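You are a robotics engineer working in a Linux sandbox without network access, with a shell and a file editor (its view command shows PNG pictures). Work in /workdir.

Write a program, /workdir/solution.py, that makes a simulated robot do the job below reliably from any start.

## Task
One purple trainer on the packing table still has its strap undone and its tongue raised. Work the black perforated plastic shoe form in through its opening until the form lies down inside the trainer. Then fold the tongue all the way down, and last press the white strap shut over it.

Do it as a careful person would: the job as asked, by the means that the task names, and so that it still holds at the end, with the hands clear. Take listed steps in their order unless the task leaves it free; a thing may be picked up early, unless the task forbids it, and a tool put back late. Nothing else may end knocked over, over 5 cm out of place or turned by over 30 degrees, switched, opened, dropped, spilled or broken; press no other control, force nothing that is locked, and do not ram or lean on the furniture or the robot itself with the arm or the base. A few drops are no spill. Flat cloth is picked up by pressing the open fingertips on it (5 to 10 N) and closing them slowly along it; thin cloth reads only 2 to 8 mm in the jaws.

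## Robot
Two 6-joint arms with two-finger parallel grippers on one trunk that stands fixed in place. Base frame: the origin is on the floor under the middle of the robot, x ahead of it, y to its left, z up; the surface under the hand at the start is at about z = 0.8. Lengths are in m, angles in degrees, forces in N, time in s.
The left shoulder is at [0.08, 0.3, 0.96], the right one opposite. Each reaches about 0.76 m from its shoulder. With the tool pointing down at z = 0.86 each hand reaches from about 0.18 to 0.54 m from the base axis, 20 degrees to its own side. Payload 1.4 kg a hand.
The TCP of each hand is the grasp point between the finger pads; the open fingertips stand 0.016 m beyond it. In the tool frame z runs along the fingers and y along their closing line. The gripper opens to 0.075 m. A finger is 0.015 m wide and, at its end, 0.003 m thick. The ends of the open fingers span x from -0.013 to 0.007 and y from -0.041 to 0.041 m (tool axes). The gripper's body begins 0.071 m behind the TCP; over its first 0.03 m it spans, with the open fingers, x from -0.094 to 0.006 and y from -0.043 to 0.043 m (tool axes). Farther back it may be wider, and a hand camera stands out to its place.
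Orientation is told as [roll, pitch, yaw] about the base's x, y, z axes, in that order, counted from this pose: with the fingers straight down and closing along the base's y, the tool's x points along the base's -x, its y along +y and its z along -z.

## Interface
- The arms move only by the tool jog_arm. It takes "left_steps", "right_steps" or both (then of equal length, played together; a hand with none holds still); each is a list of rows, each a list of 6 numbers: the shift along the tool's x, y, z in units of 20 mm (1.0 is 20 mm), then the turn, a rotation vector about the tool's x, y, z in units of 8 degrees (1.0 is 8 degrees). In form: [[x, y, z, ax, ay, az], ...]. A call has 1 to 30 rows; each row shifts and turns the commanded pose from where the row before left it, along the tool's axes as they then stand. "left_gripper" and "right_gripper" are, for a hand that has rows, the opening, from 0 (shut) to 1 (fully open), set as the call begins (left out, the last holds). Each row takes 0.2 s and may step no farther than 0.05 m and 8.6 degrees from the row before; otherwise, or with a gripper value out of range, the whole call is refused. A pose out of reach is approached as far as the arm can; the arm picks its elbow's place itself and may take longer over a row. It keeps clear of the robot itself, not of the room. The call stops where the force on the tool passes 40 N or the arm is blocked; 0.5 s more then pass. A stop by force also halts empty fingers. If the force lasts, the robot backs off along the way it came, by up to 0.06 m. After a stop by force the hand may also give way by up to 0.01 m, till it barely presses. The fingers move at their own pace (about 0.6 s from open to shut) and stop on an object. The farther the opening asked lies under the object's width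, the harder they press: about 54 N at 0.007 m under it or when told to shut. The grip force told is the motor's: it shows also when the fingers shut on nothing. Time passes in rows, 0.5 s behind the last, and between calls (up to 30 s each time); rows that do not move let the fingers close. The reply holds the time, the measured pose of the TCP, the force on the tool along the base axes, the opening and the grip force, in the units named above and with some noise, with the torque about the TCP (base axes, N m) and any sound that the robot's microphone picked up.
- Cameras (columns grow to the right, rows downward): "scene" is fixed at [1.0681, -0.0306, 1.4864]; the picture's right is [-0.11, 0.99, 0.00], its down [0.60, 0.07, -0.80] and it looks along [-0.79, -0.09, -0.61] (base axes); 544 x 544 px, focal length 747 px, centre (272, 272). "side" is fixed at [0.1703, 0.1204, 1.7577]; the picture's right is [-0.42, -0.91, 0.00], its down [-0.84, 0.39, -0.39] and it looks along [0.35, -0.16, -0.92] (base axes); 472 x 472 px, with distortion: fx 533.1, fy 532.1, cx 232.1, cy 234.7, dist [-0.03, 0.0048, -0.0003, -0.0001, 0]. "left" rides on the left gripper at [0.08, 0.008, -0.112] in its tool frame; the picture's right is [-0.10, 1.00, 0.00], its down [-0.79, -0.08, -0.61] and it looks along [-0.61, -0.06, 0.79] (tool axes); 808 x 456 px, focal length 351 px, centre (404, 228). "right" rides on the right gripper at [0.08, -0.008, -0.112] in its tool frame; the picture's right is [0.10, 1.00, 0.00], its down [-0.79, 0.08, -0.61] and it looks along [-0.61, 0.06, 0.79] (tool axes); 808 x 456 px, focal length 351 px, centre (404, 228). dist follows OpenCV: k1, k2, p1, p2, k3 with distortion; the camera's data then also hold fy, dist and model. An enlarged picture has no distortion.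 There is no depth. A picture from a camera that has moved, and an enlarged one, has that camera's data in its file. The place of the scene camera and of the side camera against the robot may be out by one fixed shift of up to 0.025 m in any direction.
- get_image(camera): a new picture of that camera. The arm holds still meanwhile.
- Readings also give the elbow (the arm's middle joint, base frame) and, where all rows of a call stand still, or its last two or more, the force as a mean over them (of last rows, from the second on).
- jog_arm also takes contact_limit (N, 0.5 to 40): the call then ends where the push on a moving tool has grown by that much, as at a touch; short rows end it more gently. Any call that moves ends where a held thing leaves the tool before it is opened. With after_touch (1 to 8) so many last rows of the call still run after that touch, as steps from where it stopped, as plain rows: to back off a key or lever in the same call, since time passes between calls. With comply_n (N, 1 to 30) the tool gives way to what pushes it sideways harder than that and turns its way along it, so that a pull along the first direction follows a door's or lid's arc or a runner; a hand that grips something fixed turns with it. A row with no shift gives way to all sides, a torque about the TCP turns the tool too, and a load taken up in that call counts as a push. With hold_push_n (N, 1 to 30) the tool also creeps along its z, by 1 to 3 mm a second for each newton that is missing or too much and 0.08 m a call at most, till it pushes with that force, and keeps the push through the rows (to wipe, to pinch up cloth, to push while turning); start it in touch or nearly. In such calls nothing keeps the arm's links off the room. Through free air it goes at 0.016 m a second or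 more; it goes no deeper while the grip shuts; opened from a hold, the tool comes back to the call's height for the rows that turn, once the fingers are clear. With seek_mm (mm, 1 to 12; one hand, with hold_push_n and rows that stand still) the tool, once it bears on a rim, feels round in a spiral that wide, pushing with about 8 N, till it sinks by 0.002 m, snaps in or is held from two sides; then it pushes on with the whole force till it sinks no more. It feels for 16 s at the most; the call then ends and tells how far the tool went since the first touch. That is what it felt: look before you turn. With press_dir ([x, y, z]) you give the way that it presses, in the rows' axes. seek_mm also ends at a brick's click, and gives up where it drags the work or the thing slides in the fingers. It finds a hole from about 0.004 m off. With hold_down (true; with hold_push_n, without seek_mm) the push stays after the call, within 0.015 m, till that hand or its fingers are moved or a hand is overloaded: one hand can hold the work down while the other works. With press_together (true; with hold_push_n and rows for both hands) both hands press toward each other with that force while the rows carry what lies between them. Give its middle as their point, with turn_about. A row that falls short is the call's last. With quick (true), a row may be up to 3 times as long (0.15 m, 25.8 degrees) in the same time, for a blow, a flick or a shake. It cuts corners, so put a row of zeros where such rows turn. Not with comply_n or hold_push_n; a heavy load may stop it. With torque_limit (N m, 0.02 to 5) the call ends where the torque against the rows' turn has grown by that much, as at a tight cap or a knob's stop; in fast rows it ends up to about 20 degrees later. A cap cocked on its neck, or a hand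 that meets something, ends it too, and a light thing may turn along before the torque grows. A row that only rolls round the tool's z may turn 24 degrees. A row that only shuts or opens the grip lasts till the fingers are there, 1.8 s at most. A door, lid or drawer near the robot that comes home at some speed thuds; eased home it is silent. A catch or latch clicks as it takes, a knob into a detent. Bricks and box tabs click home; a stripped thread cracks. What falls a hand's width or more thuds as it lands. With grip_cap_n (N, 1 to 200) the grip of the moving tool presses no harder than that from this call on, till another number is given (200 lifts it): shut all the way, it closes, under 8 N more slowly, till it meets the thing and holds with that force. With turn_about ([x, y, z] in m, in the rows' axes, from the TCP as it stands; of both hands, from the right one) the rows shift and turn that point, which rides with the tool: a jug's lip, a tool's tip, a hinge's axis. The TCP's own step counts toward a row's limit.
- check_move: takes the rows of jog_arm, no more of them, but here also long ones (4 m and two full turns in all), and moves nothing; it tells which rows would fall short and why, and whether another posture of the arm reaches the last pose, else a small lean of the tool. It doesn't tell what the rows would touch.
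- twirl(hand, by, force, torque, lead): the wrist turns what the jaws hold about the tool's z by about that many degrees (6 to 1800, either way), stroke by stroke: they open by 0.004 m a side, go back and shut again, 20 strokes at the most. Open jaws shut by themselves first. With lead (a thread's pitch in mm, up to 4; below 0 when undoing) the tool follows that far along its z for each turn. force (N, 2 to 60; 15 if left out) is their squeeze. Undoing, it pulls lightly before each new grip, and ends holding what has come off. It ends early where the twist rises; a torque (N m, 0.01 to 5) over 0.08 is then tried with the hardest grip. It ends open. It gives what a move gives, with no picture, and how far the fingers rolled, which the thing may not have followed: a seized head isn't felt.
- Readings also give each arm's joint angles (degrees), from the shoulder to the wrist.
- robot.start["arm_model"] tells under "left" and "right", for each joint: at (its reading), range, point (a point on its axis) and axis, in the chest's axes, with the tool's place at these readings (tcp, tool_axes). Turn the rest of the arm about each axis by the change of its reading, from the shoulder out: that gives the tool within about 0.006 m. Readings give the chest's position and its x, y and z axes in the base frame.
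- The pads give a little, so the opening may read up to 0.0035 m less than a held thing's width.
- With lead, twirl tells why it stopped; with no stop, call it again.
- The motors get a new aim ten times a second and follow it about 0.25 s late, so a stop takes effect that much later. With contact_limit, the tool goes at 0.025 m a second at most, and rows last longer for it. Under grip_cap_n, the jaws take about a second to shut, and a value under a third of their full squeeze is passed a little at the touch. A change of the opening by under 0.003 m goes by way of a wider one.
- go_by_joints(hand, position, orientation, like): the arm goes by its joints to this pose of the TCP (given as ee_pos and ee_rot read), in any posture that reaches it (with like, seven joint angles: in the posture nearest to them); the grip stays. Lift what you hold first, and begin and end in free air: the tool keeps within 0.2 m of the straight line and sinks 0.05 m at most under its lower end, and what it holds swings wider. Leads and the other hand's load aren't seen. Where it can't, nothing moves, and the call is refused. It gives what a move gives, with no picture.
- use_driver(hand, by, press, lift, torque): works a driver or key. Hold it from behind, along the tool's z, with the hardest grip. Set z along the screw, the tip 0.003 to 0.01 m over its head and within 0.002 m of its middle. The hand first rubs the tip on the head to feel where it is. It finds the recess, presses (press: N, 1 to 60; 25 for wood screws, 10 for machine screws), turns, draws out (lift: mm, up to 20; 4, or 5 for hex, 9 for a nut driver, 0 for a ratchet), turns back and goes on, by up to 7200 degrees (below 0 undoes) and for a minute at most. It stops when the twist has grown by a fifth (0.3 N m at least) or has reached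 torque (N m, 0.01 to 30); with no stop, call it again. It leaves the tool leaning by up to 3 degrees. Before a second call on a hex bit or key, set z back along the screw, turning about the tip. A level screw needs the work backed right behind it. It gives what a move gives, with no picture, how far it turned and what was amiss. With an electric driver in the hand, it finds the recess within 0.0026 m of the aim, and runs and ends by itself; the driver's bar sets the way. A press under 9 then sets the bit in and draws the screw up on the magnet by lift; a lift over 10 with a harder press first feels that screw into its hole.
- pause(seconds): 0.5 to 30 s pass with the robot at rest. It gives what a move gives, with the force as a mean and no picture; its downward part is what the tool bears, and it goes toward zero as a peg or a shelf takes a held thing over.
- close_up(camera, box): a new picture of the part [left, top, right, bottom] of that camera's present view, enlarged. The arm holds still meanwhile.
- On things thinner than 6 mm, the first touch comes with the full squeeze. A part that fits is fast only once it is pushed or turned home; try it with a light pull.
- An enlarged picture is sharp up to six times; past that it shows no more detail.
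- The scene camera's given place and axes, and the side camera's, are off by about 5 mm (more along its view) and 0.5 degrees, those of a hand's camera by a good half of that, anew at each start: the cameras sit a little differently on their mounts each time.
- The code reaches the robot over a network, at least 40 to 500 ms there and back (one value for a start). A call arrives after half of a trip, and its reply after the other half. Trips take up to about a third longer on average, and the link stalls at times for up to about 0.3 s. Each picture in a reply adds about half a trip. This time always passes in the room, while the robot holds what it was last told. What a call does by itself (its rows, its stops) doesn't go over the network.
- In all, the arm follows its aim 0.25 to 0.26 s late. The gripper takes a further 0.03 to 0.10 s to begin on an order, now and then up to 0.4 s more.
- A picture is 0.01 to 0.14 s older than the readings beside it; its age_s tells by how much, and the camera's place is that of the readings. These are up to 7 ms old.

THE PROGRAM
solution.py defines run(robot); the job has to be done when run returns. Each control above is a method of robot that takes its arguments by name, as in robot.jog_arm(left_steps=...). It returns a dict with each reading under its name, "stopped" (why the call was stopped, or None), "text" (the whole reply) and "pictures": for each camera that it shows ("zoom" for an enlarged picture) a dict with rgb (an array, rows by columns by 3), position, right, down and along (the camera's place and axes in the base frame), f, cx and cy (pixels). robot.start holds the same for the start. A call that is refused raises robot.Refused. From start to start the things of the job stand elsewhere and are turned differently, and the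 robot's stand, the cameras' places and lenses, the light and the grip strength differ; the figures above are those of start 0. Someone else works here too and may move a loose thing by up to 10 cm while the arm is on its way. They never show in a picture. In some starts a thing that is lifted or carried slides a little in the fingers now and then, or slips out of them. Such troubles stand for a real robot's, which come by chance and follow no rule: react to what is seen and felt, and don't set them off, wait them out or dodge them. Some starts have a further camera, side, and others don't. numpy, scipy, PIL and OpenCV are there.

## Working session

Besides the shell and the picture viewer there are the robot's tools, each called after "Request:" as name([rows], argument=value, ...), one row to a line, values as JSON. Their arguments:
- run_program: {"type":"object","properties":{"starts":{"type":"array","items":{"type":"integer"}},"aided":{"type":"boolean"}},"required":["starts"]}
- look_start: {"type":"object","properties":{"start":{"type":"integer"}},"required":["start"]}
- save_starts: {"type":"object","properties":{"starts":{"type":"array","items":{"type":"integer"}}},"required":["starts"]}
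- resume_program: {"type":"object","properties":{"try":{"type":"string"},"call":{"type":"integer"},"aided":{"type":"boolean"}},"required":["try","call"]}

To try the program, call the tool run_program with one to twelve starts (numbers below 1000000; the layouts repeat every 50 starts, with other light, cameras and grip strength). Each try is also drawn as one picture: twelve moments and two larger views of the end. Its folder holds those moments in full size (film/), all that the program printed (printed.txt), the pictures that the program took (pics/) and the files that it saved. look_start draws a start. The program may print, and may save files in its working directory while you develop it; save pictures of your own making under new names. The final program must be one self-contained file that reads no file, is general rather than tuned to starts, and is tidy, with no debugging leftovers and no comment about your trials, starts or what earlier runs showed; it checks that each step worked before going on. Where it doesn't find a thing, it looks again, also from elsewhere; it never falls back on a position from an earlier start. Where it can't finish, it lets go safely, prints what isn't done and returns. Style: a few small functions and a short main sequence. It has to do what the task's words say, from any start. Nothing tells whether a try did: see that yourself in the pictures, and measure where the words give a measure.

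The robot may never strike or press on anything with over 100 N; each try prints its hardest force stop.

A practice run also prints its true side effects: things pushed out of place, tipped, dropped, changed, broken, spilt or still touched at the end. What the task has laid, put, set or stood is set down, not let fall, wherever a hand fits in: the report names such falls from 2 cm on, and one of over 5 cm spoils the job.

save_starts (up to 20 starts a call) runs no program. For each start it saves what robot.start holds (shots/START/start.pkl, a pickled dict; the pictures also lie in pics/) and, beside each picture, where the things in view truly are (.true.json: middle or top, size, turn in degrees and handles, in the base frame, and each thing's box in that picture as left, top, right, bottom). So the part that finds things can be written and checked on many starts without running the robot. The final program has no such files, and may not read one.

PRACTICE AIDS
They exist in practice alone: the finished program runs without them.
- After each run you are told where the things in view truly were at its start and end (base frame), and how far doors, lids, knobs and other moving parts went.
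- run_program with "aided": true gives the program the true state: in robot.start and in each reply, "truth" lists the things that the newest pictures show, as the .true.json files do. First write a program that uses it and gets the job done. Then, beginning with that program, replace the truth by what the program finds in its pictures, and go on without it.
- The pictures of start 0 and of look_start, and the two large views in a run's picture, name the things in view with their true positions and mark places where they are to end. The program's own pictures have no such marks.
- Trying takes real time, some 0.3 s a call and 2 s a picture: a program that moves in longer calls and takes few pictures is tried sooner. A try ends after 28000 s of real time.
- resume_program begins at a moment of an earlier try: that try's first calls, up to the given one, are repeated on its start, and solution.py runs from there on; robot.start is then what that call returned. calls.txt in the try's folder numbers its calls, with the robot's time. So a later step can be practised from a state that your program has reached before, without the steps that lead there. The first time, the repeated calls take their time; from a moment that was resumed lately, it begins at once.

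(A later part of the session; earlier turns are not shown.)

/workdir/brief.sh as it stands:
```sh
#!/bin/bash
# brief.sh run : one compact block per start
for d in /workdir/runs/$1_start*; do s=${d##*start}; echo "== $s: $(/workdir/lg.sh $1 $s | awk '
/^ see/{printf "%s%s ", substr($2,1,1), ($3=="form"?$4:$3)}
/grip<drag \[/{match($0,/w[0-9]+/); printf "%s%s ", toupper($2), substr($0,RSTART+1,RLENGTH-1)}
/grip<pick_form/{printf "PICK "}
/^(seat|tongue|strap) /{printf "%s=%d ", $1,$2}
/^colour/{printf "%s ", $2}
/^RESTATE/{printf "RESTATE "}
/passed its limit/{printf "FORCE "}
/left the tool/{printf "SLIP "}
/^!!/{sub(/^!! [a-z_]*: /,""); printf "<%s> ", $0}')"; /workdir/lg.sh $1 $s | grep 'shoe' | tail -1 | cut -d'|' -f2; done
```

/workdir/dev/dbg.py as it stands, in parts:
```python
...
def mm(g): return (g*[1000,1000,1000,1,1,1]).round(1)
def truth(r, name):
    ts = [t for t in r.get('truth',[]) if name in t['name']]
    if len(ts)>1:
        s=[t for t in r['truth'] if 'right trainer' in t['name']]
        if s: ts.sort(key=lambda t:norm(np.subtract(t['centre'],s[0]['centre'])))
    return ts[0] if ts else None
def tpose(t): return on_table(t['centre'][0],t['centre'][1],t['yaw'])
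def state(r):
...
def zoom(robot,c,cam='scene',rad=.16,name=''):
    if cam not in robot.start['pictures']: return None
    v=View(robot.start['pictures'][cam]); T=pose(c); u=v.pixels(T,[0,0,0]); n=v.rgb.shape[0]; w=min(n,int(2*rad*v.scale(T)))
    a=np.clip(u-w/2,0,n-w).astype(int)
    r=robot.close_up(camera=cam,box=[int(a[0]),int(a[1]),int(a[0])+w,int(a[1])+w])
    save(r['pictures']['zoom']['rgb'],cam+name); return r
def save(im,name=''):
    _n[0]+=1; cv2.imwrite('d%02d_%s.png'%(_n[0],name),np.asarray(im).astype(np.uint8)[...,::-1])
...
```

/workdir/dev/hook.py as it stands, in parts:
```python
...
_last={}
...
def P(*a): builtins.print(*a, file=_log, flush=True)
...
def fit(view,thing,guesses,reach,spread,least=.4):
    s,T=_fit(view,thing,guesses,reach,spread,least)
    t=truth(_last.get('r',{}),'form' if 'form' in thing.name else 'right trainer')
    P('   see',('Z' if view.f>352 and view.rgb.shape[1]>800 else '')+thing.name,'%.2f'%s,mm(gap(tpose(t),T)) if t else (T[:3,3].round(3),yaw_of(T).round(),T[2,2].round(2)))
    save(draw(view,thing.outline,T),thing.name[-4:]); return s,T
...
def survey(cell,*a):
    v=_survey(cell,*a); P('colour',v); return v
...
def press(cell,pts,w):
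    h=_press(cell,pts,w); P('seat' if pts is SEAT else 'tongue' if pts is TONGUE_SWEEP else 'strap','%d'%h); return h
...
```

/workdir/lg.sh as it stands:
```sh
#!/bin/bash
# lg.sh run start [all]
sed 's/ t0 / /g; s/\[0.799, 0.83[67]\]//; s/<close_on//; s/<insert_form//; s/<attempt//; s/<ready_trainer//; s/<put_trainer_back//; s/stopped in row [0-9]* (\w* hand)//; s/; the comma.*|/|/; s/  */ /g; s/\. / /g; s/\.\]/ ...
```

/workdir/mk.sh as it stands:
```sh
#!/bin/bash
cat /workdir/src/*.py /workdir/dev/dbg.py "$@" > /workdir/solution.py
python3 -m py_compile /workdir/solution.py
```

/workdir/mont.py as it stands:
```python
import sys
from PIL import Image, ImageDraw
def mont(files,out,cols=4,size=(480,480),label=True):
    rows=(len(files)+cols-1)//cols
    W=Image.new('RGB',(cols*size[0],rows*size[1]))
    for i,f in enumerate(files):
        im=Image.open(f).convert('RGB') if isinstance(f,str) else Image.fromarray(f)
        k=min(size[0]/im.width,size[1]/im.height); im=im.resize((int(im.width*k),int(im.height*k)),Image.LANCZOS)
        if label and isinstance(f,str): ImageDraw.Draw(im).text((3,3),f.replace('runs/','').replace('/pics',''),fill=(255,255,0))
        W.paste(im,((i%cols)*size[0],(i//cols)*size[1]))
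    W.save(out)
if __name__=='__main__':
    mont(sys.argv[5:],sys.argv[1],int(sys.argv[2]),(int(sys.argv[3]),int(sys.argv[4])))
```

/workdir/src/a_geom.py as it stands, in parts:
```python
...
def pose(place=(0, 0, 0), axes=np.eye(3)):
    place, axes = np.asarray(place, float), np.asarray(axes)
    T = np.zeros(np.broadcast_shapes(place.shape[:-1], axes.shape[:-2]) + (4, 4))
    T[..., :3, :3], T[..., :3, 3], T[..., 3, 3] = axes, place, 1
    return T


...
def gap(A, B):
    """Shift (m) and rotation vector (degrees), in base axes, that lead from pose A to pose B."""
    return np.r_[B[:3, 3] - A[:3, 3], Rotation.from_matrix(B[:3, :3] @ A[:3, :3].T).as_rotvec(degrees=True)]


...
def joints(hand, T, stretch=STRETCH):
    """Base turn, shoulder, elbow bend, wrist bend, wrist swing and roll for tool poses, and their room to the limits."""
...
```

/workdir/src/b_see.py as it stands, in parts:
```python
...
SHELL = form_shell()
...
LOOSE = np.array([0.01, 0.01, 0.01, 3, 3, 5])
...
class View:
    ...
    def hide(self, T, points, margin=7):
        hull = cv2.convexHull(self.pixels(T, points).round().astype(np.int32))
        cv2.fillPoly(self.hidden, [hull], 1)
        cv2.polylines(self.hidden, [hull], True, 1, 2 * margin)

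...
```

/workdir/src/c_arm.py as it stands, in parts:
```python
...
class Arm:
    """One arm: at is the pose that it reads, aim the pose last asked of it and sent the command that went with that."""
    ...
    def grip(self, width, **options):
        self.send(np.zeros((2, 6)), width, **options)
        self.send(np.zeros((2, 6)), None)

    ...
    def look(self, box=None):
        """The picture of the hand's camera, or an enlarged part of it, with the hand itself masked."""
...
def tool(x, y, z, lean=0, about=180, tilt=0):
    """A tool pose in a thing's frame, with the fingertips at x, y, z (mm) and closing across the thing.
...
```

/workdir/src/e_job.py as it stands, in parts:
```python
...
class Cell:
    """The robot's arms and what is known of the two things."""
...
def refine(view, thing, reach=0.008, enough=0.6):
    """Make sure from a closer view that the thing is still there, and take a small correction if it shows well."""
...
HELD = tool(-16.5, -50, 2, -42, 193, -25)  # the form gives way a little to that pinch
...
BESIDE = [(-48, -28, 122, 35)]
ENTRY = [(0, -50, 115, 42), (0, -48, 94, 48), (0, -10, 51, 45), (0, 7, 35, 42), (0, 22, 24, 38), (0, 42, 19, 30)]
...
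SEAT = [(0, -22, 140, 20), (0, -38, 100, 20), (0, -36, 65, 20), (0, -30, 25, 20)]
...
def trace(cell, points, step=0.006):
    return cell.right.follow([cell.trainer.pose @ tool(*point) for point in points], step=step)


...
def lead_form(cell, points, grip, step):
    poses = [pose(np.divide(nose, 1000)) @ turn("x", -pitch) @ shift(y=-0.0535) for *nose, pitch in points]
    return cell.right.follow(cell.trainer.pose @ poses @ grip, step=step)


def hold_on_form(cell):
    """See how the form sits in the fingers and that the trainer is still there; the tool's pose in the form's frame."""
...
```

Request:
run_program(starts=[55,65,66,67,68,69], aided=true)

```text
start 55: the program ran to its end; ended at 337 s after 171 calls; force stops 0; side effects: none; picture: runs/055_start55/film.png
truly, at the start (base frame, m): small shoe form middle [0.6, 0.164, 0.818], turned -109.0 degrees; small purple right trainer middle [0.643, -0.197, 0.852], turned 16.0 degrees; shoe tongue middle [0.635, -0.165, 0.903], turned to 75.0 degrees (shut 0.0, open 75.0); hook-and-loop strap middle [0.585, -0.211, 0.882], turned to 88.0 degrees (shut 0.0, open 88.0); strap end middle [0.566, -0.216, 0.936], turned to 70.4 degrees (shut 0.0, open 70.0); inner side of the collar middle [0.627, -0.237, 0.871], turned to -0.0 degrees (shut 0.0, open 28.0); outer side of the collar middle [0.681, -0.221, 0.871], turned to -0.0 degrees (shut 0.0, open 28.0); check card middle [0.73, 0.19, 0.8], turned -88.0 degrees; outer side of the collar middle [0.765, -0.379, 0.871], turned to -0.0 degrees (shut 0.0, open 28.0); inner side of the collar middle [0.77, -0.435, 0.871], turned to -0.0 degrees (shut 0.0, open 28.0); crepe rubber block middle [0.71, 0.06, 0.81], turned -78.0 degrees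; strap end middle [0.802, -0.373, 0.869], turned to -0.0 degrees (shut 0.0, open 70.0); shoe tongue middle [0.797, -0.405, 0.879], turned to -0.0 degrees (shut 0.0, open 75.0); small purple left trainer middle [0.801, -0.405, 0.852], turned -86.0 degrees; hook-and-loop strap middle [0.805, -0.422, 0.883], turned to -0.0 degrees (shut 0.0, open 88.0); top drawer middle [0.662, 0.58, 0.661], slid to 0.0 (shut 0.0, open 0.415)
truly, at the end (base frame, m): small shoe form middle [0.676, -0.2, 0.84], turned 5.0 degrees; small purple right trainer middle [0.676, -0.204, 0.852], turned 4.0 degrees; shoe tongue middle [0.677, -0.209, 0.879], turned to -0.0 degrees (shut 0.0, open 75.0); hook-and-loop strap middle [0.658, -0.203, 0.883], turned to -0.0 degrees (shut 0.0, open 88.0)
truly, parts that move: shoe tongue turns from 0 (shut) to 75 (open) degrees: 75 at the start, 75 to 75 on the way, 75 at the end; hook-and-loop strap turns from 0 (shut) to 88 (open) degrees: 88 at the start, 88 to 88 on the way, 88 at the end; strap end turns from 0 (shut) to 70 (open) degrees: 70.4 at the start, 70.4 to 70.4 on the way, 70.4 at the end; inner side of the collar turns from 0 (shut) to 28 (open) degrees: -0 at the start, -0 to -0 on the way, -0 at the end; outer side of the collar turns from 0 (shut) to 28 (open) degrees: -0 at the start, -0 to -0 on the way, -0 at the end; outer side of the collar turns from 0 (shut) to 28 (open) degrees: -0 at the start, -0 to -0 on the way, -0 at the end; inner side of the collar turns from 0 (shut) to 28 (open) degrees: -0 at the start, -0 to -0 on the way, -0 at the end; strap end turns from 0 (shut) to 70 (open) degrees: -0 at the start, -0 to -0 on the way, -0 at the end
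insert_form: the shoe form is not where it was

start 65: the program ran to its end; ended at 406 s after 164 calls; force stops 0; side effects: none; picture: runs/055_start65/film.png
truly, at the start (base frame, m): small shoe form middle [0.563, 0.056, 0.818], turned 133.0 degrees; small purple right trainer middle [0.587, -0.138, 0.852], turned -62.0 degrees; shoe tongue middle [0.616, -0.123, 0.903], turned to 75.0 degrees (shut 0.0, open 75.0); hook-and-loop strap middle [0.561, -0.084, 0.882], turned to 88.0 degrees (shut 0.0, open 88.0); outer side of the collar middle [0.571, -0.179, 0.871], turned to -0.0 degrees (shut 0.0, open 28.0); inner side of the collar middle [0.544, -0.129, 0.871], turned to -0.0 degrees (shut 0.0, open 28.0); strap end middle [0.552, -0.066, 0.936], turned to 70.4 degrees (shut 0.0, open 70.0); check card middle [0.73, 0.19, 0.8], turned -88.0 degrees; crepe rubber block middle [0.71, 0.06, 0.81], turned -78.0 degrees; small purple left trainer middle [0.801, -0.405, 0.852], turned -86.0 degrees; top drawer middle [0.662, 0.58, 0.661], slid to 0.0 (shut 0.0, open 0.415)
truly, at the end (base frame, m): small shoe form middle [0.59, -0.147, 0.84], turned -72.0 degrees; small purple right trainer middle [0.584, -0.147, 0.852], turned -66.0 degrees; shoe tongue middle [0.58, -0.15, 0.879], turned to -0.0 degrees (shut 0.0, open 75.0); hook-and-loop strap middle [0.579, -0.131, 0.883], turned to -0.0 degrees (shut 0.0, open 88.0); outer side of the collar middle [0.565, -0.188, 0.871], turned to -0.0 degrees (shut 0.0, open 28.0)
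truly, parts that move: shoe tongue turns from 0 (shut) to 75 (open) degrees: 75 at the start, -0 to 75 on the way, -0 at the end; hook-and-loop strap turns from 0 (shut) to 88 (open) degrees: 88 at the start, -0 to 88 on the way, -0 at the end; outer side of the collar turns from 0 (shut) to 28 (open) degrees: -0 at the start, -0 to -0 on the way, -0 at the end; inner side of the collar turns from 0 (shut) to 28 (open) degrees: -0 at the start, -0 to 1.1 on the way, -0 at the end; strap end turns from 0 (shut) to 70 (open) degrees: 70.4 at the start, -0 to 70.4 on the way, -0 at the end; top drawer slides from 0 (shut) to 415 (open) mm: 0 at the start, 0 to 0 on the way, 0 at the end; shoe tongue turns from 0 (shut) to 75 (open) degrees: 75 at the start, -0 to 75 on the way, -0 at the end; hook-and-loop strap turns from 0 (shut) to 88 (open) degrees: 88 at the start, 88 to 88 on the way, 88 at the end
insert_form: the shoe form is not where it was

start 66: the program ran to its end; ended at 388 s after 185 calls; force stops 0; side effects: none; picture: runs/055_start66/film.png
truly, at the start (base frame, m): small shoe form middle [0.476, 0.079, 0.818], turned 116.0 degrees; small purple right trainer middle [0.502, -0.205, 0.852], turned 57.0 degrees; shoe tongue middle [0.475, -0.186, 0.903], turned to 75.0 degrees (shut 0.0, open 75.0); hook-and-loop strap middle [0.467, -0.253, 0.882], turned to 88.0 degrees (shut 0.0, open 88.0); strap end middle [0.456, -0.27, 0.936], turned to 70.4 degrees (shut 0.0, open 70.0); inner side of the collar middle [0.516, -0.246, 0.871], turned to -0.0 degrees (shut 0.0, open 28.0); outer side of the collar middle [0.546, -0.199, 0.871], turned to -0.0 degrees (shut 0.0, open 28.0); check card middle [0.73, 0.19, 0.8],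 turned -88.0 degrees; crepe rubber block middle [0.71, 0.06, 0.81], turned -78.0 degrees; top drawer middle [0.662, 0.58, 0.661], slid to 0.0 (shut 0.0, open 0.415)
truly, at the end (base frame, m): small shoe form middle [0.515, -0.214, 0.84], turned 60.0 degrees; small purple right trainer middle [0.511, -0.212, 0.852], turned 56.0 degrees; shoe tongue middle [0.515, -0.214, 0.879], turned to -0.0 degrees (shut 0.0, open 75.0); hook-and-loop strap middle [0.499, -0.225, 0.883], turned to -0.0 degrees (shut 0.0, open 88.0); inner side of the collar middle [0.523, -0.254, 0.871], turned to -0.0 degrees (shut 0.0, open 28.0); strap end middle [0.526, -0.184, 0.869], turned to -0.0 degrees (shut 0.0, open 70.0); outer side of the collar middle [0.555, -0.207, 0.871], turned to -0.0 degrees (shut 0.0, open 28.0)
truly, parts that move: shoe tongue turns from 0 (shut) to 75 (open) degrees: 75 at the start, -0 to 75 on the way, -0 at the end; hook-and-loop strap turns from 0 (shut) to 88 (open) degrees: 88 at the start, -0 to 88 on the way, -0 at the end; strap end turns from 0 (shut) to 70 (open) degrees: 70.4 at the start, -0 to 70.4 on the way, -0 at the end; inner side of the collar turns from 0 (shut) to 28 (open) degrees: -0 at the start, -0 to -0 on the way, -0 at the end; outer side of the collar turns from 0 (shut) to 28 (open) degrees: -0 at the start, -0 to -0 on the way, -0 at the end; top drawer slides from 0 (shut) to 415 (open) mm: 0 at the start, 0 to 0 on the way, 0 at the end; shoe tongue turns from 0 (shut) to 75 (open) degrees: 75 at the start, 75 to 75 on the way, 75 at the end; hook-and-loop strap turns from 0 (shut) to 88 (open) degrees: 88 at the start, 88 to 88 on the way, 88 at the end
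insert_form: the shoe form is not where it was
insert_form: the shoe form had to be turned over

start 67: the program ran to its end; ended at 255 s after 118 calls; force stops 0; side effects: none; picture: runs/055_start67/film.png
truly, at the start (base frame, m): small shoe form middle [0.477, 0.036, 0.818], turned -75.0 degrees; small purple right trainer middle [0.586, -0.142, 0.852], turned 119.0 degrees; shoe tongue middle [0.557, -0.157, 0.903], turned to 75.0 degrees (shut 0.0, open 75.0); hook-and-loop strap middle [0.613, -0.195, 0.882], turned to 88.0 degrees (shut 0.0, open 88.0); strap end middle [0.622, -0.213, 0.936], turned to 70.4 degrees (shut 0.0, open 70.0); inner side of the collar middle [0.629, -0.15, 0.871], turned to -0.0 degrees (shut 0.0, open 28.0); outer side of the collar middle [0.602, -0.1, 0.871], turned to -0.0 degrees (shut 0.0, open 28.0); check card middle [0.73, 0.19, 0.8], turned -88.0 degrees; outer side of the collar middle [0.765, -0.379, 0.871], turned to -0.0 degrees (shut 0.0, open 28.0); inner side of the collar middle [0.77, -0.435, 0.871], turned to -0.0 degrees (shut 0.0, open 28.0); crepe rubber block middle [0.71, 0.06, 0.81], turned -78.0 degrees; strap end middle [0.802, -0.373, 0.869], turned to -0.0 degrees (shut 0.0, open 70.0); shoe tongue middle [0.797, -0.405, 0.879], turned to -0.0 degrees (shut 0.0, open 75.0); small purple left trainer middle [0.801, -0.405, 0.852], turned -86.0 degrees; top drawer middle [0.662, 0.58, 0.661], slid to 0.0 (shut 0.0, open 0.415)
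truly, at the end (base frame, m): small shoe form middle [0.572, -0.158, 0.84], turned 117.0 degrees; small purple right trainer middle [0.58, -0.155, 0.852], turned 118.0 degrees; shoe tongue middle [0.584, -0.153, 0.879], turned to -0.0 degrees (shut 0.0, open 75.0); hook-and-loop strap middle [0.586, -0.171, 0.883], turned to -0.0 degrees (shut 0.0, open 88.0)
truly, parts that move: shoe tongue turns from 0 (shut) to 75 (open) degrees: 75 at the start, 75 to 75 on the way, 75 at the end; hook-and-loop strap turns from 0 (shut) to 88 (open) degrees: 88 at the start, -0 to 88 on the way, -0 at the end; strap end turns from 0 (shut) to 70 (open) degrees: 70.4 at the start, 70.4 to 70.4 on the way, 70.4 at the end; inner side of the collar turns from 0 (shut) to 28 (open) degrees: -0 at the start, -0 to -0 on the way, -0 at the end; outer side of the collar turns from 0 (shut) to 28 (open) degrees: -0 at the start, -0 to -0 on the way, -0 at the end; outer side of the collar turns from 0 (shut) to 28 (open) degrees: -0 at the start, -0 to -0 on the way, -0 at the end; inner side of the collar turns from 0 (shut) to 28 (open) degrees: -0 at the start, -0 to -0 on the way, -0 at the end; strap end turns from 0 (shut) to 70 (open) degrees: -0 at the start, -0 to -0 on the way, -0 at the end

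start 68: the program ran to its end; ended at 304 s after 135 calls; force stops 0; side effects: none; picture: runs/055_start68/film.png
truly, at the start (base frame, m): small shoe form middle [0.505, 0.146, 0.818], turned 133.0 degrees; small purple right trainer middle [0.539, -0.231, 0.852], turned 69.0 degrees; shoe tongue middle [0.508, -0.219, 0.903], turned to 75.0 degrees (shut 0.0, open 75.0); hook-and-loop strap middle [0.515, -0.286, 0.882], turned to 88.0 degrees (shut 0.0, open 88.0); strap end middle [0.507, -0.305, 0.936], turned to 70.4 degrees (shut 0.0, open 70.0); inner side of the collar middle [0.56, -0.269, 0.871], turned to -0.0 degrees (shut 0.0, open 28.0); outer side of the collar middle [0.58, -0.216, 0.871], turned to -0.0 degrees (shut 0.0, open 28.0); check card middle [0.68, 0.14, 0.8], turned -88.0 degrees; outer side of the collar middle [0.715, -0.429, 0.871], turned to -0.0 degrees (shut 0.0, open 28.0); inner side of the collar middle [0.72, -0.485, 0.871], turned to -0.0 degrees (shut 0.0, open 28.0); small purple left trainer middle [0.751, -0.455, 0.852], turned -86.0 degrees; top drawer middle [0.612, 0.53, 0.661], slid to 0.0 (shut 0.0, open 0.415); crepe rubber block middle [0.66, 0.01, 0.81], turned -78.0 degrees; shoe box middle [0.81, -0.21, 0.855], turned -180.0 degrees; rubber stamp middle [0.82, 0.19, 0.838], turned -85.0 degrees
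truly, at the end (base frame, m): small shoe form middle [0.545, -0.241, 0.844], turned 69.0 degrees; small purple right trainer middle [0.538, -0.24, 0.852], turned 69.0 degrees; shoe tongue middle [0.542, -0.241, 0.879], turned to -0.0 degrees (shut 0.0, open 75.0); hook-and-loop strap middle [0.529, -0.255, 0.883], turned to -0.0 degrees (shut 0.0, open 88.0); inner side of the collar middle [0.56, -0.278, 0.871], turned to -0.0 degrees (shut 0.0, open 28.0); strap end middle [0.547, -0.209, 0.869], turned to -0.0 degrees (shut 0.0, open 70.0); outer side of the collar middle [0.58, -0.225, 0.871], turned to -0.0 degrees (shut 0.0, open 28.0)
truly, parts that move: shoe tongue turns from 0 (shut) to 75 (open) degrees: 75 at the start, -0 to 75 on the way, -0 at the end; hook-and-loop strap turns from 0 (shut) to 88 (open) degrees: 88 at the start, -0 to 88 on the way, -0 at the end; strap end turns from 0 (shut) to 70 (open) degrees: 70.4 at the start, -0 to 70.4 on the way, -0 at the end; inner side of the collar turns from 0 (shut) to 28 (open) degrees: -0 at the start, -0 to -0 on the way, -0 at the end; outer side of the collar turns from 0 (shut) to 28 (open) degrees: -0 at the start, -0 to -0 on the way, -0 at the end; outer side of the collar turns from 0 (shut) to 28 (open) degrees: -0 at the start, -0 to -0 on the way, -0 at the end; inner side of the collar turns from 0 (shut) to 28 (open) degrees: -0 at the start, -0 to -0 on the way, -0 at the end; top drawer slides from 0 (shut) to 415 (open) mm: 0 at the start, 0 to 0 on the way, 0 at the end

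start 69: the program ran to its end; ended at 338 s after 150 calls; force stops 0; side effects: none; picture: runs/055_start69/film.png
truly, at the start (base frame, m): small shoe form middle [0.549, 0.218, 0.818], turned 103.0 degrees; small purple right trainer middle [0.555, -0.058, 0.852], turned 127.0 degrees; shoe tongue middle [0.528, -0.077, 0.903], turned to 75.0 degrees (shut 0.0, open 75.0); hook-and-loop strap middle [0.589, -0.107, 0.882], turned to 88.0 degrees (shut 0.0, open 88.0); strap end middle [0.601, -0.123, 0.936], turned to 70.4 degrees (shut 0.0, open 70.0); inner side of the collar middle [0.599, -0.059, 0.871], turned to -0.0 degrees (shut 0.0, open 28.0); outer side of the collar middle [0.564, -0.014, 0.871], turned to -0.0 degrees (shut 0.0, open 28.0); check card middle [0.73, 0.24, 0.8], turned -88.0 degrees; outer side of the collar middle [0.765, -0.329, 0.871], turned to -0.0 degrees (shut 0.0, open 28.0); crepe rubber block middle [0.71, 0.11, 0.81], turned -78.0 degrees; inner side of the collar middle [0.77, -0.385, 0.871], turned to -0.0 degrees (shut 0.0, open 28.0); shoe tongue middle [0.797, -0.355, 0.879], turned to -0.0 degrees (shut 0.0, open 75.0); strap end middle [0.802, -0.323, 0.869], turned to -0.0 degrees (shut 0.0, open 70.0); small purple left trainer middle [0.801, -0.355, 0.852], turned -86.0 degrees; hook-and-loop strap middle [0.805, -0.372, 0.883], turned to -0.0 degrees (shut 0.0, open 88.0)
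truly, at the end (base frame, m): small shoe form middle [0.552, -0.068, 0.84], turned 129.0 degrees; small purple right trainer middle [0.555, -0.068, 0.852], turned 127.0 degrees; shoe tongue middle [0.558, -0.065, 0.879], turned to -0.0 degrees (shut 0.0, open 75.0); hook-and-loop strap middle [0.563, -0.084, 0.883], turned to -0.0 degrees (shut 0.0, open 88.0)
truly, parts that move: shoe tongue turns from 0 (shut) to 75 (open) degrees: 75 at the start, 75 to 75 on the way, 75 at the end; hook-and-loop strap turns from 0 (shut) to 88 (open) degrees: 88 at the start, 88 to 88 on the way, 88 at the end; strap end turns from 0 (shut) to 70 (open) degrees: 70.4 at the start, 70.4 to 70.4 on the way, 70.4 at the end; inner side of the collar turns from 0 (shut) to 28 (open) degrees: -0 at the start, -0 to -0 on the way, -0 at the end; outer side of the collar turns from 0 (shut) to 28 (open) degrees: -0 at the start, -0 to -0 on the way, -0 at the end; outer side of the collar turns from 0 (shut) to 28 (open) degrees: -0 at the start, -0 to -0 on the way, -0 at the end; inner side of the collar turns from 0 (shut) to 28 (open) degrees: -0 at the start, -0 to -0 on the way, -0 at the end; shoe tongue turns from 0 (shut) to 75 (open) degrees: -0 at the start, -0 to -0 on the way, -0 at the end
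```

```bash
cd /workdir && ./brief.sh 055; ./lg.sh 055 68 | grep -v plan | tail -42; ./lg.sh 055 66 | head -50
```

```text
== 55: t.94 t.69 Z.69 t.65 R14 t.88 t.90 R7 f.92 f1.00 f.86 L52 f1.00 f.00 <the form is not where it was> f1.00 f1.00 f.72 L53 t.85 purple f.91 f.90 f.94 t.78 f.96 t.80 seat=61 t.92 black t.80 black tongue=98 t.81 purple t.83 purple strap=89 t.80 white t.84 t.71 R68 t.90 t.77 R16 
 shoe [.676 -.204] 4 form [0 4 40] y1 t2 [.819 .86] tg -0 st -0.0
== 65: t.83 t.84 t.62 R9 f1.00 f.90 f.93 L50 f.96 f.16 <the form is not where it was> f1.00 f.97 f.88 R52 f.94 f.74 L52 t.77 purple f.98 f.88 f.90 t.73 f.88 t.73 seat=53 t.77 black t.80 black tongue=81 t.81 purple t.81 purple strap=86 t.77 white t.73 Z.71 t.64 R9 
 shoe [.584 -.147] -66 form [2 5 40] y-6 t2 [.819 .86] tg -0 st -0.0
== 66: t.83 t.92 t.77 R7 f1.00 f.90 f.73 R52 f.81 f.17 <the form is not where it was> f.36 f.71 f.93 f.76 L52 t.89 purple f.98 f.71 <the form had to be turned over> f.96 f1.00 f1.00 R52 t.85 purple f.98 f.96 f.88 t.73 f.86 t.75 seat=51 t.77 black t.92 black tongue=80 t.79 purple t.81 purple strap=86 t.75 white t.81 t.76 R67 
 shoe [.511 -.212] 56 form [1 -4 40] y4 t3 [.819 .861] tg -0 st -0.0
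== 67: t1.00 t.83 t.90 R7 f1.00 f.95 f.68 L52 t.93 purple f.94 f.92 f.86 t.72 f.88 t.70 seat=56 t.91 black t.92 black tongue=84 t.81 purple t.80 purple strap=82 t.79 white t.84 t.65 R69 
 shoe [.58 -.155] 118 form [1 8 40] y-1 t2 [.819 .86] tg -0 st -0.0
== 68: t.96 t.90 t.77 R7 f1.00 f.92 f.89 L52 f1.00 f.79 L53 t.78 purple f.97 f.87 f.84 t.70 f.84 t.69 seat=57 t.90 black t.92 black tongue=85 t.79 purple t.80 purple strap=86 t.78 white t.81 t.78 R70 
 shoe [.538 -.24] 69 form [2 -7 44] y0 t7 [.819 .869] tg -0 st -0.0
== 69: t.91 t.79 t.65 R7 f1.00 f.96 f.97 L52 f.73 Z.70 f.38 L49 SLIP f1.00 f.85 L53 t.87 purple f1.00 f.96 f.89 t.80 f.89 t.74 SLIP seat=50 t.85 black t.62 Z.91 black tongue=79 t.79 purple t.68 Z.80 purple strap=83 t.78 white t.83 t.68 R69 
 shoe [.555 -.068] 127 form [2 2 40] y2 t3 [.819 .86] tg -0 st -0.0
 see form .84 [-3.4 8.1 151.2 33.2 0.7 1.9]
 see trainer .69 [-7.9 3.3 -0.1 -1.9 0.5 -2.6]
184s r lead_form<carry_form [2.6 2.2 12.3] w0 F7 | shoe [.52 -.325 .853] -176 t1 form [2 -5 71] y-3 t21 [.833 .909] ci 2.2
187s r grip<carry_form<fetch_form [4.9 0.2 13.6] w10 F5 | shoe [.528 -.323] -173 form [3 -0 57] y-3 t24 [.818 .897] ci 4.0
192s r lead_form<carry_form [-1.8 -0.8 -2.6] w10 F-3 | shoe [.528 -.323] -173 form [2 -7 44] y0 t7 [.819 .869]
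194s r grip<press<press [-1.4 -1.1 -0.5] w16 F-1 | 
201s r trace<press [-4 -36 58] w16 F14 | shoe [.528 -.323] -173 form [2 -10 45] y0 t4 [.824 .867] co 1.3
203s r trace<press [-0 -32 63] w16 F-1 | shoe [.527 -.323] -172 form [2 -10 45] y-1 t3 [.824 .867] co 1.1
205s r trace<press [2 -31 130] w16 F-4 | shoe [.527 -.323] -172 form [2 -10 46] y-1 t3 [.824 .867]
seat 57
210s r grip<survey<survey [-1.9 0.4 -0.2] w74 F-3 | 
 see trainer .90 [-1.2 -7.6 -0.7 -1.6 -0.1 -3.4]
rgb black [59 60 64] .02
colour black
215s r grip<survey<survey [-3 0.7 0.9] w74 F-3 | 
 see trainer .92 [-1.2 -8.6 -1 -1.7 -0 -3.6]
rgb black [63 63 71] .05
colour black
219s r grip<press<press [-2.2 0.5 0.2] w20 F-2 | 
229s r trace<press [1 -11 86] w21 F11 | shoe [.527 -.323] -172 form [2 -10 46] y0 t3 [.825 .868] tg -0.0
tongue 85
237s r grip<survey<survey [-1.3 -0.3 -1.1] w75 F1 | 
 see trainer .79 [-1.1 -7.2 -1.6 -1.5 0.2 -3.3]
rgb purple [172 159 236] .22
colour purple
242s r grip<survey<survey [-0.5 1.5 -1.2] w75 F4 | 
 see trainer .80 [-1.1 -8.2 1.2 -2.4 0.3 -3.3]
rgb purple [165 152 229] .23
colour purple
246s r grip<press<press [-0.3 1.4 -1.4] w0 F1 | 
260s r trace<press [12 3 87] w0 F15 | shoe [.527 -.323] -172 form [2 -10 46] y0 t3 [.825 .867] tg -0 st -0.0
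261s r trace<press [18 3 93] w0 F-1 | shoe [.527 -.323] -172 form [2 -10 46] y0 t3 [.826 .867] tg -0 st -0.0
strap 86
269s r grip<survey<survey [-2.3 0.5 -0.7] w75 F-4 | 
 see trainer .78 [-0.8 -1.3 -6 -0.3 0.2 -3.2]
rgb white [255 255 254] -.00
colour white
 see trainer .81 [-6.4 -3.2 1.3 -2.2 0.1 -3.1]
 see trainer .78 [-7.5 -4 0.1 -2.3 0.1 -2.9]
283s r grip<drag [0.4 0.3 -1.6] w70 F1 | shoe [.527 -.323] -172 form [2 -6 44] y0 t7 [.819 .869] tg -0 st -0.0
290s r drag<bring [-5.2 -6.4 3.3] w70 F-0 | shoe [.538 -.24] 69 form [1 -6 44] y0 t7 [.819 .869] tg -0 st -0.0
292s r grip<drag<bring [-3 -4.4 2.7] w75 F1 | shoe [.538 -.24] 69 form [2 -7 44] y0 t7 [.819 .869] tg -0 st -0.0
 see trainer .83 [5.2 13.2 -0.1 -0 0 -0.1]
plan right w .011 cost 0.3 to [.505 -.33 ] 178.0
20s r travel<hover [1.3 0.9 2.4] w41 F0 | shoe [.502 -.205] 57 form [224 176 18] y59 
 see trainer .92 [13.7 6.1 6.6 -0.4 -3.6 -0.9]
 see trainer .77 [11.3 4.3 7 -0.4 -3.7 -0.4]
30s r grip<drag [-1.3 1.1 -2.4] w7 F3 | shoe [.502 -.21] 62 form [243 159 18] y54 co 10.0
38s r drag<bring [-0.8 0.1 -1.1] w7 F-0 | shoe [.511 -.331 .855] -177 t3 form [13 -411 18] y-67 co 2.8
40s r grip<drag<bring [-2.4 -0.4 -0.5] w41 F-1 | shoe [.511 -.329] -177 form [14 -409 18] y-67 
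 see form 1.00 [5.2 15 -0.2 -0 0 0.4]
plan right w .0515 cost 1 to [.51 .05] 178.0
 see form .90 [0.5 22.9 15.5 1.5 -1.5 0.1]
 see form .73 [-5 19.6 16.3 1.6 -1.6 -0.4]
74s r grip<drag [-0.4 -0.8 2.1] w52 F2 | shoe [.511 -.329] -177 form [14 -412 18] y-68 t1 
78s r drag<bring [-1.3 -1.2 4.2] w52 F-1 | shoe [.511 -.329] -177 form [-16 -366 20] y-7 t3 [0.8 .84]
81s r grip<drag<bring [-0.7 0.2 3.5] w75 F2 | shoe [.511 -.329] -177 form [-16 -365 18] y-7 
plan left w .0515 cost 1 to [.505 -.08 ] -143.0
103s l travel<hover [1.6 -3.7 4 ] w75 F2 | shoe [.511 -.329] -177 form [-4 -355 18] y-6 
 see form .81 [-28.1 -29.1 -1.2 1.7 -0.7 1.6]
105s l drag<bring [-0.6 0.8 0.5] w75 F0 | shoe [.511 -.329] -177 form [61 -306 18] y2 
 see form .17 [39.3 34 -1.2 1.7 -0.6 -6.8]
!! insert_form: the form is not where it was
 see form .36 [-64.4 118.5 26.7 -8.2 178.5 17.2]
 see form .71 [1.3 12.1 -0.1 -0 -0 1.2]
plan left w .0515 cost 1 to [.505 -.08 ] -143.0
 see form .93 [2.8 -7.9 0.1 -0.7 -0.3 -1.8]
 see form .76 [3.7 -6.9 0 -0.7 -0.3 -1.4]
140s l grip<drag [-0 -1.7 2.3] w52 F0 | shoe [.511 -.329] -177 form [59 -307 18] y3 t1 
146s l drag<bring [2.2 1.5 5.2] w53 F-0 | shoe [.511 -.329] -177 form [-8 -257 18] y36 
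148s l grip<drag<bring [2.8 1.1 6 ] w75 F1 | 
170s r grip<survey<survey [9.2 -1.2 -0.2] w75 F0 | 
 see trainer .89 [11.5 2.9 8.9 0.6 -3.4 -0.2]
rgb purple [109 95 128] .20
colour purple
 see form .98 [-6.5 14.6 9.5 -114.8 137.1 16.6]
 see form .71 [-8.3 12.7 9 -110 140.5 16.5]
184s r turn_over<fetch_form [-1.2 -0.4 3.1] w18 F2 | shoe [.511 -.329] -177 form [-5 -247 18] y42 
187s r grip<pinch<turn_over [-0.1 -0.4 2.7] w0 F1 | 
189s r grip<pinch<turn_over [-0.1 -0.4 2.7] w0 F2 | 
196s r grip<turn_over<fetch_form [-1.7 -1.2 2.2] w20 F2 | 
!! insert_form: the form had to be turned over
 see form .96 [-2.5 13.7 26.4 129.6 -123.3 -17.3]
plan right w .0515 cost 0 to [.505 -.08 ] -143.0
 see form 1.00 [-0.1 16 7.9 1.5 -1.3 0.1]
 see form 1.00 [-1 12.5 7.3 1.5 -1.3 -0.2]
231s r grip<drag [-2 0.9 1.6] w52 F2 | shoe [.511 -.329] -177 form [-4 -247 18] y42 
232s r drag<bring [0.1 -1.4 4.7] w52 F0 | shoe [.511 -.329] -177 form [-5 -237 18] y34 [0.8 .836]
235s r grip<drag<bring [0.1 -1.6 4.5] w75 F2 | shoe [.511 -.329] -177 form [-5 -237 18] y34 
243s r grip<survey<survey [3.1 0.1 0.3] w75 F-1 | 
 see trainer .85 [13.4 1.4 9.4 0.6 -3.7 -0.4]
rgb purple [124 106 144] .21
```

```bash
cd /workdir && grep -n "" runs/055_start68/calls.txt | sed -n '78,96p' | cut -c1-150; grep -l "turned over" runs/*/log.txt runs/*/printed.txt; grep -h "^seat" -B1 runs/05[125]_*/log.txt | grep -o "form \[.*" | cut -c1-70
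```

```text
78:78 185.8 s jog_arm
79:79 187.0 s jog_arm
80:80 191.5 s jog_arm
81:81 192.9 s jog_arm
82:82 194.2 s jog_arm
83:83 196.1 s jog_arm
84:84 201.1 s jog_arm
85:85 202.8 s jog_arm
86:86 204.8 s jog_arm
87:87 207.3 s jog_arm
88:88 209.0 s jog_arm
89:89 210.2 s jog_arm
90:90 210.6 s get_image
91:91 212.8 s jog_arm
92:92 214.1 s jog_arm
93:93 215.3 s jog_arm
94:94 215.7 s get_image
95:95 218.0 s jog_arm
96:96 219.2 s jog_arm
runs/040_start18/log.txt
runs/055_start66/log.txt
runs/040_start18/printed.txt
runs/055_start66/printed.txt
form [ 2. -6. 44.] y0 t2 [0.824, 0.865]
form [  3. -10.  40.] y-4 t3 [0.819, 0.861]
form [ 2. -4. 44.] y-2 t2 [0.824, 0.864]
form [ 3.  1. 40.] y-2 t3 [0.819, 0.861]
form [ 2. -6. 40.] y0 t3 [0.819, 0.861]
form [ 2. -7. 45.] y0 t3 [0.824, 0.865]
form [ 3. -4. 44.] y-5 t2 [0.824, 0.864]
form [ 3.  4. 40.] y-6 t2 [0.819, 0.86]
form [ 2.  9. 40.] y-2 t2 [0.819, 0.86]
form [  2. -10.  46.] y-1 t3 [0.824, 0.867]
form [ 3.  0. 40.] y1 t3 [0.819, 0.86]
```

```bash
cd /workdir && cat > dev/e25.py <<'EOF'
def run(robot):
    cell=Cell(robot); cell.trainer.pose=tpose(truth(robot.start,'right trainer')); cell.park=lambda but=None:None
    survey(cell)
    a=cell.right
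    for ab in (90,-90): P(ab,joints('right',cell.trainer.pose@tool(0,-74,50,26,ab)))
    ab=max((90,-90),key=lambda ab:joints('right',cell.trainer.pose@tool(0,-74,50,26,ab))[1])
    a.grip(0)
    trace(cell,[(0,-72,150,26,ab)],.02); trace(cell,[(0,-72,105,26,ab)],.01); refine(a.look(),cell.trainer,.02)
    for pts in ([(0,-74,85,26,ab)],[(0,-74,65,26,ab)],[(0,-74,45,26,ab)]):
        _last['st']=None; trace(cell,pts)
    zoom(robot,cell.trainer.pose[:3,3]+[0,0,.08]); save(a.look().rgb,'a')
    for w in (.015,.028,.038):
        _last['st']=None; a.grip(w)
    zoom(robot,cell.trainer.pose[:3,3]+[0,0,.08]); save(a.look().rgb,'a')
    a.grip(.005)
    trace(cell,[(0,-68,135,26,ab)],.012)
    survey(cell)
EOF
./mk.sh dev/hook.py dev/e25.py
```

```text
(no output)
```

Request:
resume_program(try="055_start68", call=86, aided=true)

```text
start 68: the program ran to its end; ended at 253 s after 33 calls; force stops 0; side effects: shoe p was pushed out of place; picture: runs/056_start68/film.png
truly, at the start (base frame, m): small shoe form middle [0.505, 0.146, 0.818], turned 133.0 degrees; small purple right trainer middle [0.539, -0.231, 0.852], turned 69.0 degrees; shoe tongue middle [0.508, -0.219, 0.903], turned to 75.0 degrees (shut 0.0, open 75.0); hook-and-loop strap middle [0.515, -0.286, 0.882], turned to 88.0 degrees (shut 0.0, open 88.0); strap end middle [0.507, -0.305, 0.936], turned to 70.4 degrees (shut 0.0, open 70.0); inner side of the collar middle [0.56, -0.269, 0.871], turned to -0.0 degrees (shut 0.0, open 28.0); outer side of the collar middle [0.58, -0.216, 0.871], turned to -0.0 degrees (shut 0.0, open 28.0); check card middle [0.68, 0.14, 0.8], turned -88.0 degrees; outer side of the collar middle [0.715, -0.429, 0.871], turned to -0.0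 degrees (shut 0.0, open 28.0); inner side of the collar middle [0.72, -0.485, 0.871], turned to -0.0 degrees (shut 0.0, open 28.0); small purple left trainer middle [0.751, -0.455, 0.852], turned -86.0 degrees; top drawer middle [0.612, 0.53, 0.661], slid to 0.0 (shut 0.0, open 0.415); crepe rubber block middle [0.66, 0.01, 0.81], turned -78.0 degrees; shoe box middle [0.81, -0.21, 0.855], turned -180.0 degrees; rubber stamp middle [0.82, 0.19, 0.838], turned -85.0 degrees
truly, at the end (base frame, m): small shoe form middle [0.524, -0.302, 0.847], turned -175.0 degrees; small purple right trainer middle [0.527, -0.313, 0.852], turned -174.0 degrees; shoe tongue middle [0.529, -0.345, 0.903], turned to 75.0 degrees (shut 0.0, open 75.0); hook-and-loop strap middle [0.586, -0.309, 0.882], turned to 88.0 degrees (shut 0.0, open 88.0); strap end middle [0.607, -0.308, 0.936], turned to 70.4 degrees (shut 0.0, open 70.0); outer side of the collar middle [0.495, -0.282, 0.871], turned to -0.0 degrees (shut 0.0, open 28.0); inner side of the collar middle [0.551, -0.276, 0.871], turned to -0.0 degrees (shut 0.0, open 28.0); outer side of the collar middle [0.715, -0.429, 0.871], turned to -0.0 degrees (shut 0.0, open 28.0); inner side of the collar middle [0.72, -0.485, 0.871], turned to -0.0 degrees (shut 0.0, open 28.0); small purple left trainer middle [0.751, -0.455, 0.852], turned -86.0 degrees; shoe box middle [0.81, -0.21, 0.855], turned -180.0 degrees; crepe rubber block middle [0.66, 0.01, 0.81], turned -78.0 degrees; shoe box lid middle [0.943, -0.21, 1.024], turned to 108.0 degrees (shut 0.0, open 125.0)
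truly, parts that move: shoe tongue turns from 0 (shut) to 75 (open) degrees: 75 at the start, 74.9 to 75 on the way, 75 at the end; hook-and-loop strap turns from 0 (shut) to 88 (open) degrees: 88 at the start, 87.9 to 88 on the way, 88 at the end; strap end turns from 0 (shut) to 70 (open) degrees: 70.4 at the start, 70.3 to 70.4 on the way, 70.4 at the end; inner side of the collar turns from 0 (shut) to 28 (open) degrees: -0 at the start, -0 to -0 on the way, -0 at the end; outer side of the collar turns from 0 (shut) to 28 (open) degrees: -0 at the start, -0 to -0 on the way, -0 at the end; outer side of the collar turns from 0 (shut) to 28 (open) degrees: -0 at the start, -0 to -0 on the way, -0 at the end; inner side of the collar turns from 0 (shut) to 28 (open) degrees: -0 at the start, -0 to -0 on the way, -0 at the end; top drawer slides from 0 (shut) to 415 (open) mm: 0 at the start, 0 to 0 on the way, 0 at the end
```

```bash
cd /workdir && ./lg.sh 056 68; python3 mont.py m.png 3 540 320 runs/056_start68/d0[2-7]*.png
```

```text
210s r travel<survey [-1.3 -0.9 9.8] w16 F2 | shoe [.527 -.323] -172 form [2 -10 46] y-1 t3 [.824 .867]
212s r grip<survey<survey [-0.9 -0.7 9.6] w74 F1 | 
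 see trainer .91 [-0.8 -8.1 -1.1 -1.5 -0.2 -3.6]
rgb black [62 63 69] .03
colour black
90 (array([6.242 3.317 81.169 42.513 -2.223 -.998]) np.float64(59.18742976601525))
-90 (array([5.93  75.305 0  13.683 -.719 177.914]) np.float64(-59.91417746092961))
216s r grip<run<<module> [-0.5 -0.3 8.8] w0 F-1 | 
 see trainer .70 [-2.3 1.5 2.8 -1 -0.4 -4.8]
225s r trace<run [-3 -74 95] w0 F1 | shoe [.527 -.323] -172 form [2 -10 46] y-1 t3 [.824 .867]
227s r trace<run [-2 -74 75] w0 F1 | shoe [.527 -.323] -172 form [2 -10 46] y-1 t3 [.824 .867]
228s r trace<run [-5 -73 67] w0 F8 | shoe [.527 -.322] -173 form [2 -9 46] y0 t3 [.824 .867]
232s r grip<run<<module> [6.8 -3 21.3] w15 F6 | shoe [.527 -.317] -174 form [2 -10 46] y0 t3 [.824 .867]
235s r grip<run<<module> [7.5 -4.6 21.5] w28 F5 | shoe [.527 -.313] -174 form [2 -9 46] y0 t3 [.825 .867]
238s r grip<run<<module> [8.5 -6 21.3] w38 F5 | shoe [.527 -.309] -175 form [2 -9 46] y0 t3 [.825 .867]
241s r grip<run<<module> [6.1 -2.2 18.5] w6 F4 | shoe [.527 -.313] -174 form [2 -11 47] y-1 t5 [.824 .869]
252s r grip<survey<survey [-0.7 1.8 10.6] w75 F-2 | 
 see trainer .89 [-1.2 -9.1 0.1 -1.6 -0 -4.1]
rgb black [77 77 85] .04
colour black
```

View /workdir/m.png

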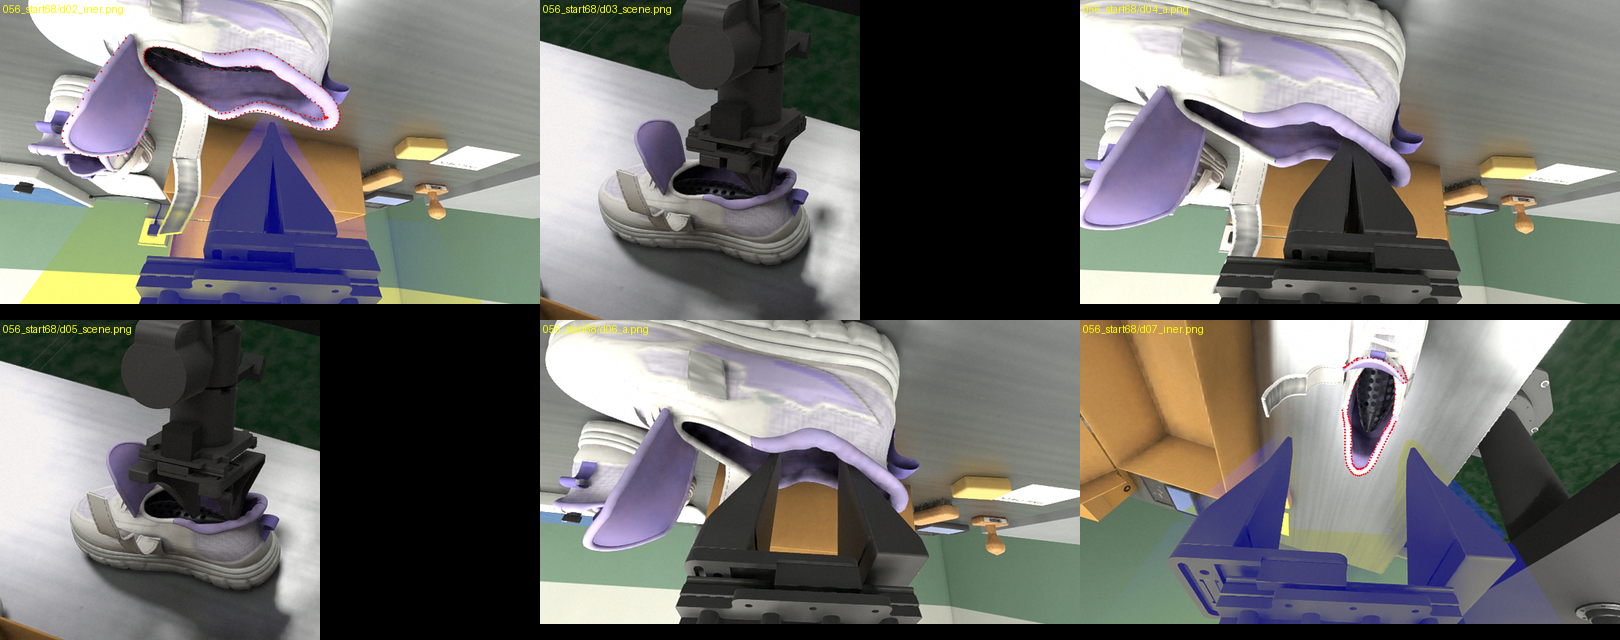

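```bash
cd /workdir && sed -n '68,79p' runs/055_start68/calls.txt; cat > dev/e26.py <<'EOF'
def st(cell,n):
    a=cell.right; P(n,'lag',mm(gap(a.aim,a.at)),'F',a.force.round(),state(a.reply))
def run(robot):
    cell=Cell(robot); cell.trainer.pose=tpose(truth(robot.start,'right trainer')); cell.park=lambda but=None:None
    a=cell.right; Arm.send=_send
    lead_form(cell, BESIDE, HELD, 0.01); _last['r']=a.reply
    v=a.look(); v.hide(a.at@inv(HELD),SHELL); cell.trainer.pose=fit(v,cell.trainer,[cell.trainer.pose],.028,LOOSE)[1]
    lead_form(cell, BESIDE, hold_on_form(cell), 0.01)
    grip = hold_on_form(cell); P('grip',mm(gap(HELD,grip)))
    for p in ENT:
        lead_form(cell,[p],grip,.005); st(cell,p)
    zoom(robot,cell.trainer.pose[:3,3]+[0,0,.08],rad=.1); save(a.look().rgb,'a')
    a.grip(.01); st(cell,'open')
    for p in WD:
        lead_form(cell,[p],grip,.004); st(cell,p)
    P(press(cell,SEAT,.016)); st(cell,'seat')
ENT=ENTRY+[(0,50,19,29),(0,58,19,27),(0,64,19,24)]
WD=[(0,44,32,30),(0,15,70,42)]
EOF
./mk.sh dev/hook.py dev/e26.py
```

```text
68 162.8 s jog_arm
69 164.1 s jog_arm
70 165.3 s jog_arm
71 168.4 s jog_arm
72 172.1 s jog_arm
73 172.4 s get_image
74 174.1 s jog_arm
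75 174.4 s get_image
76 181.7 s jog_arm
77 184.3 s jog_arm
78 185.8 s jog_arm
79 187.0 s jog_arm
```

Request:
resume_program(try="055_start68", call=72, aided=true)

```text
start 68: the program ran to its end; ended at 218 s after 30 calls; force stops 0; side effects: shoe p was pushed out of place; picture: runs/057_start68/film.png
truly, at the start (base frame, m): small shoe form middle [0.505, 0.146, 0.818], turned 133.0 degrees; small purple right trainer middle [0.539, -0.231, 0.852], turned 69.0 degrees; shoe tongue middle [0.508, -0.219, 0.903], turned to 75.0 degrees (shut 0.0, open 75.0); hook-and-loop strap middle [0.515, -0.286, 0.882], turned to 88.0 degrees (shut 0.0, open 88.0); strap end middle [0.507, -0.305, 0.936], turned to 70.4 degrees (shut 0.0, open 70.0); inner side of the collar middle [0.56, -0.269, 0.871], turned to -0.0 degrees (shut 0.0, open 28.0); outer side of the collar middle [0.58, -0.216, 0.871], turned to -0.0 degrees (shut 0.0, open 28.0); check card middle [0.68, 0.14, 0.8], turned -88.0 degrees; outer side of the collar middle [0.715, -0.429, 0.871], turned to -0.0 degrees (shut 0.0, open 28.0); inner side of the collar middle [0.72, -0.485, 0.871], turned to -0.0 degrees (shut 0.0, open 28.0); small purple left trainer middle [0.751, -0.455, 0.852], turned -86.0 degrees; top drawer middle [0.612, 0.53, 0.661], slid to 0.0 (shut 0.0, open 0.415); crepe rubber block middle [0.66, 0.01, 0.81], turned -78.0 degrees; shoe box middle [0.81, -0.21, 0.855], turned -180.0 degrees; rubber stamp middle [0.82, 0.19, 0.838], turned -85.0 degrees
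truly, at the end (base frame, m): small shoe form middle [0.543, -0.338, 0.839], turned -167.0 degrees; small purple right trainer middle [0.538, -0.32, 0.852], turned -160.0 degrees; shoe tongue middle [0.549, -0.351, 0.903], turned to 75.0 degrees (shut 0.0, open 75.0); hook-and-loop strap middle [0.595, -0.302, 0.882], turned to 88.0 degrees (shut 0.0, open 88.0); outer side of the collar middle [0.5, -0.299, 0.871], turned to -0.0 degrees (shut 0.0, open 28.0); inner side of the collar middle [0.553, -0.279, 0.871], turned to -0.0 degrees (shut 0.0, open 28.0); strap end middle [0.615, -0.296, 0.936], turned to 70.4 degrees (shut 0.0, open 70.0); outer side of the collar middle [0.715, -0.429, 0.871], turned to -0.0 degrees (shut 0.0, open 28.0); inner side of the collar middle [0.72, -0.485, 0.871], turned to -0.0 degrees (shut 0.0, open 28.0); small purple left trainer middle [0.751, -0.455, 0.852], turned -86.0 degrees; shoe box middle [0.81, -0.21, 0.855], turned -180.0 degrees; crepe rubber block middle [0.66, 0.01, 0.81], turned -78.0 degrees; nail brush middle [0.78, 0.02, 0.816], turned -10.0 degrees
truly, parts that move: shoe tongue turns from 0 (shut) to 75 (open) degrees: 75 at the start, 74.9 to 75 on the way, 75 at the end; hook-and-loop strap turns from 0 (shut) to 88 (open) degrees: 88 at the start, 88 to 88 on the way, 88 at the end; strap end turns from 0 (shut) to 70 (open) degrees: 70.4 at the start, 70.4 to 70.4 on the way, 70.4 at the end; inner side of the collar turns from 0 (shut) to 28 (open) degrees: -0 at the start, -0 to -0 on the way, -0 at the end; outer side of the collar turns from 0 (shut) to 28 (open) degrees: -0 at the start, -0 to -0 on the way, -0 at the end; outer side of the collar turns from 0 (shut) to 28 (open) degrees: -0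 at the start, -0 to -0 on the way, -0 at the end; inner side of the collar turns from 0 (shut) to 28 (open) degrees: -0 at the start, -0 to -0 on the way, -0 at the end; top drawer slides from 0 (shut) to 415 (open) mm: 0 at the start, 0 to 0 on the way, 0 at the end
```

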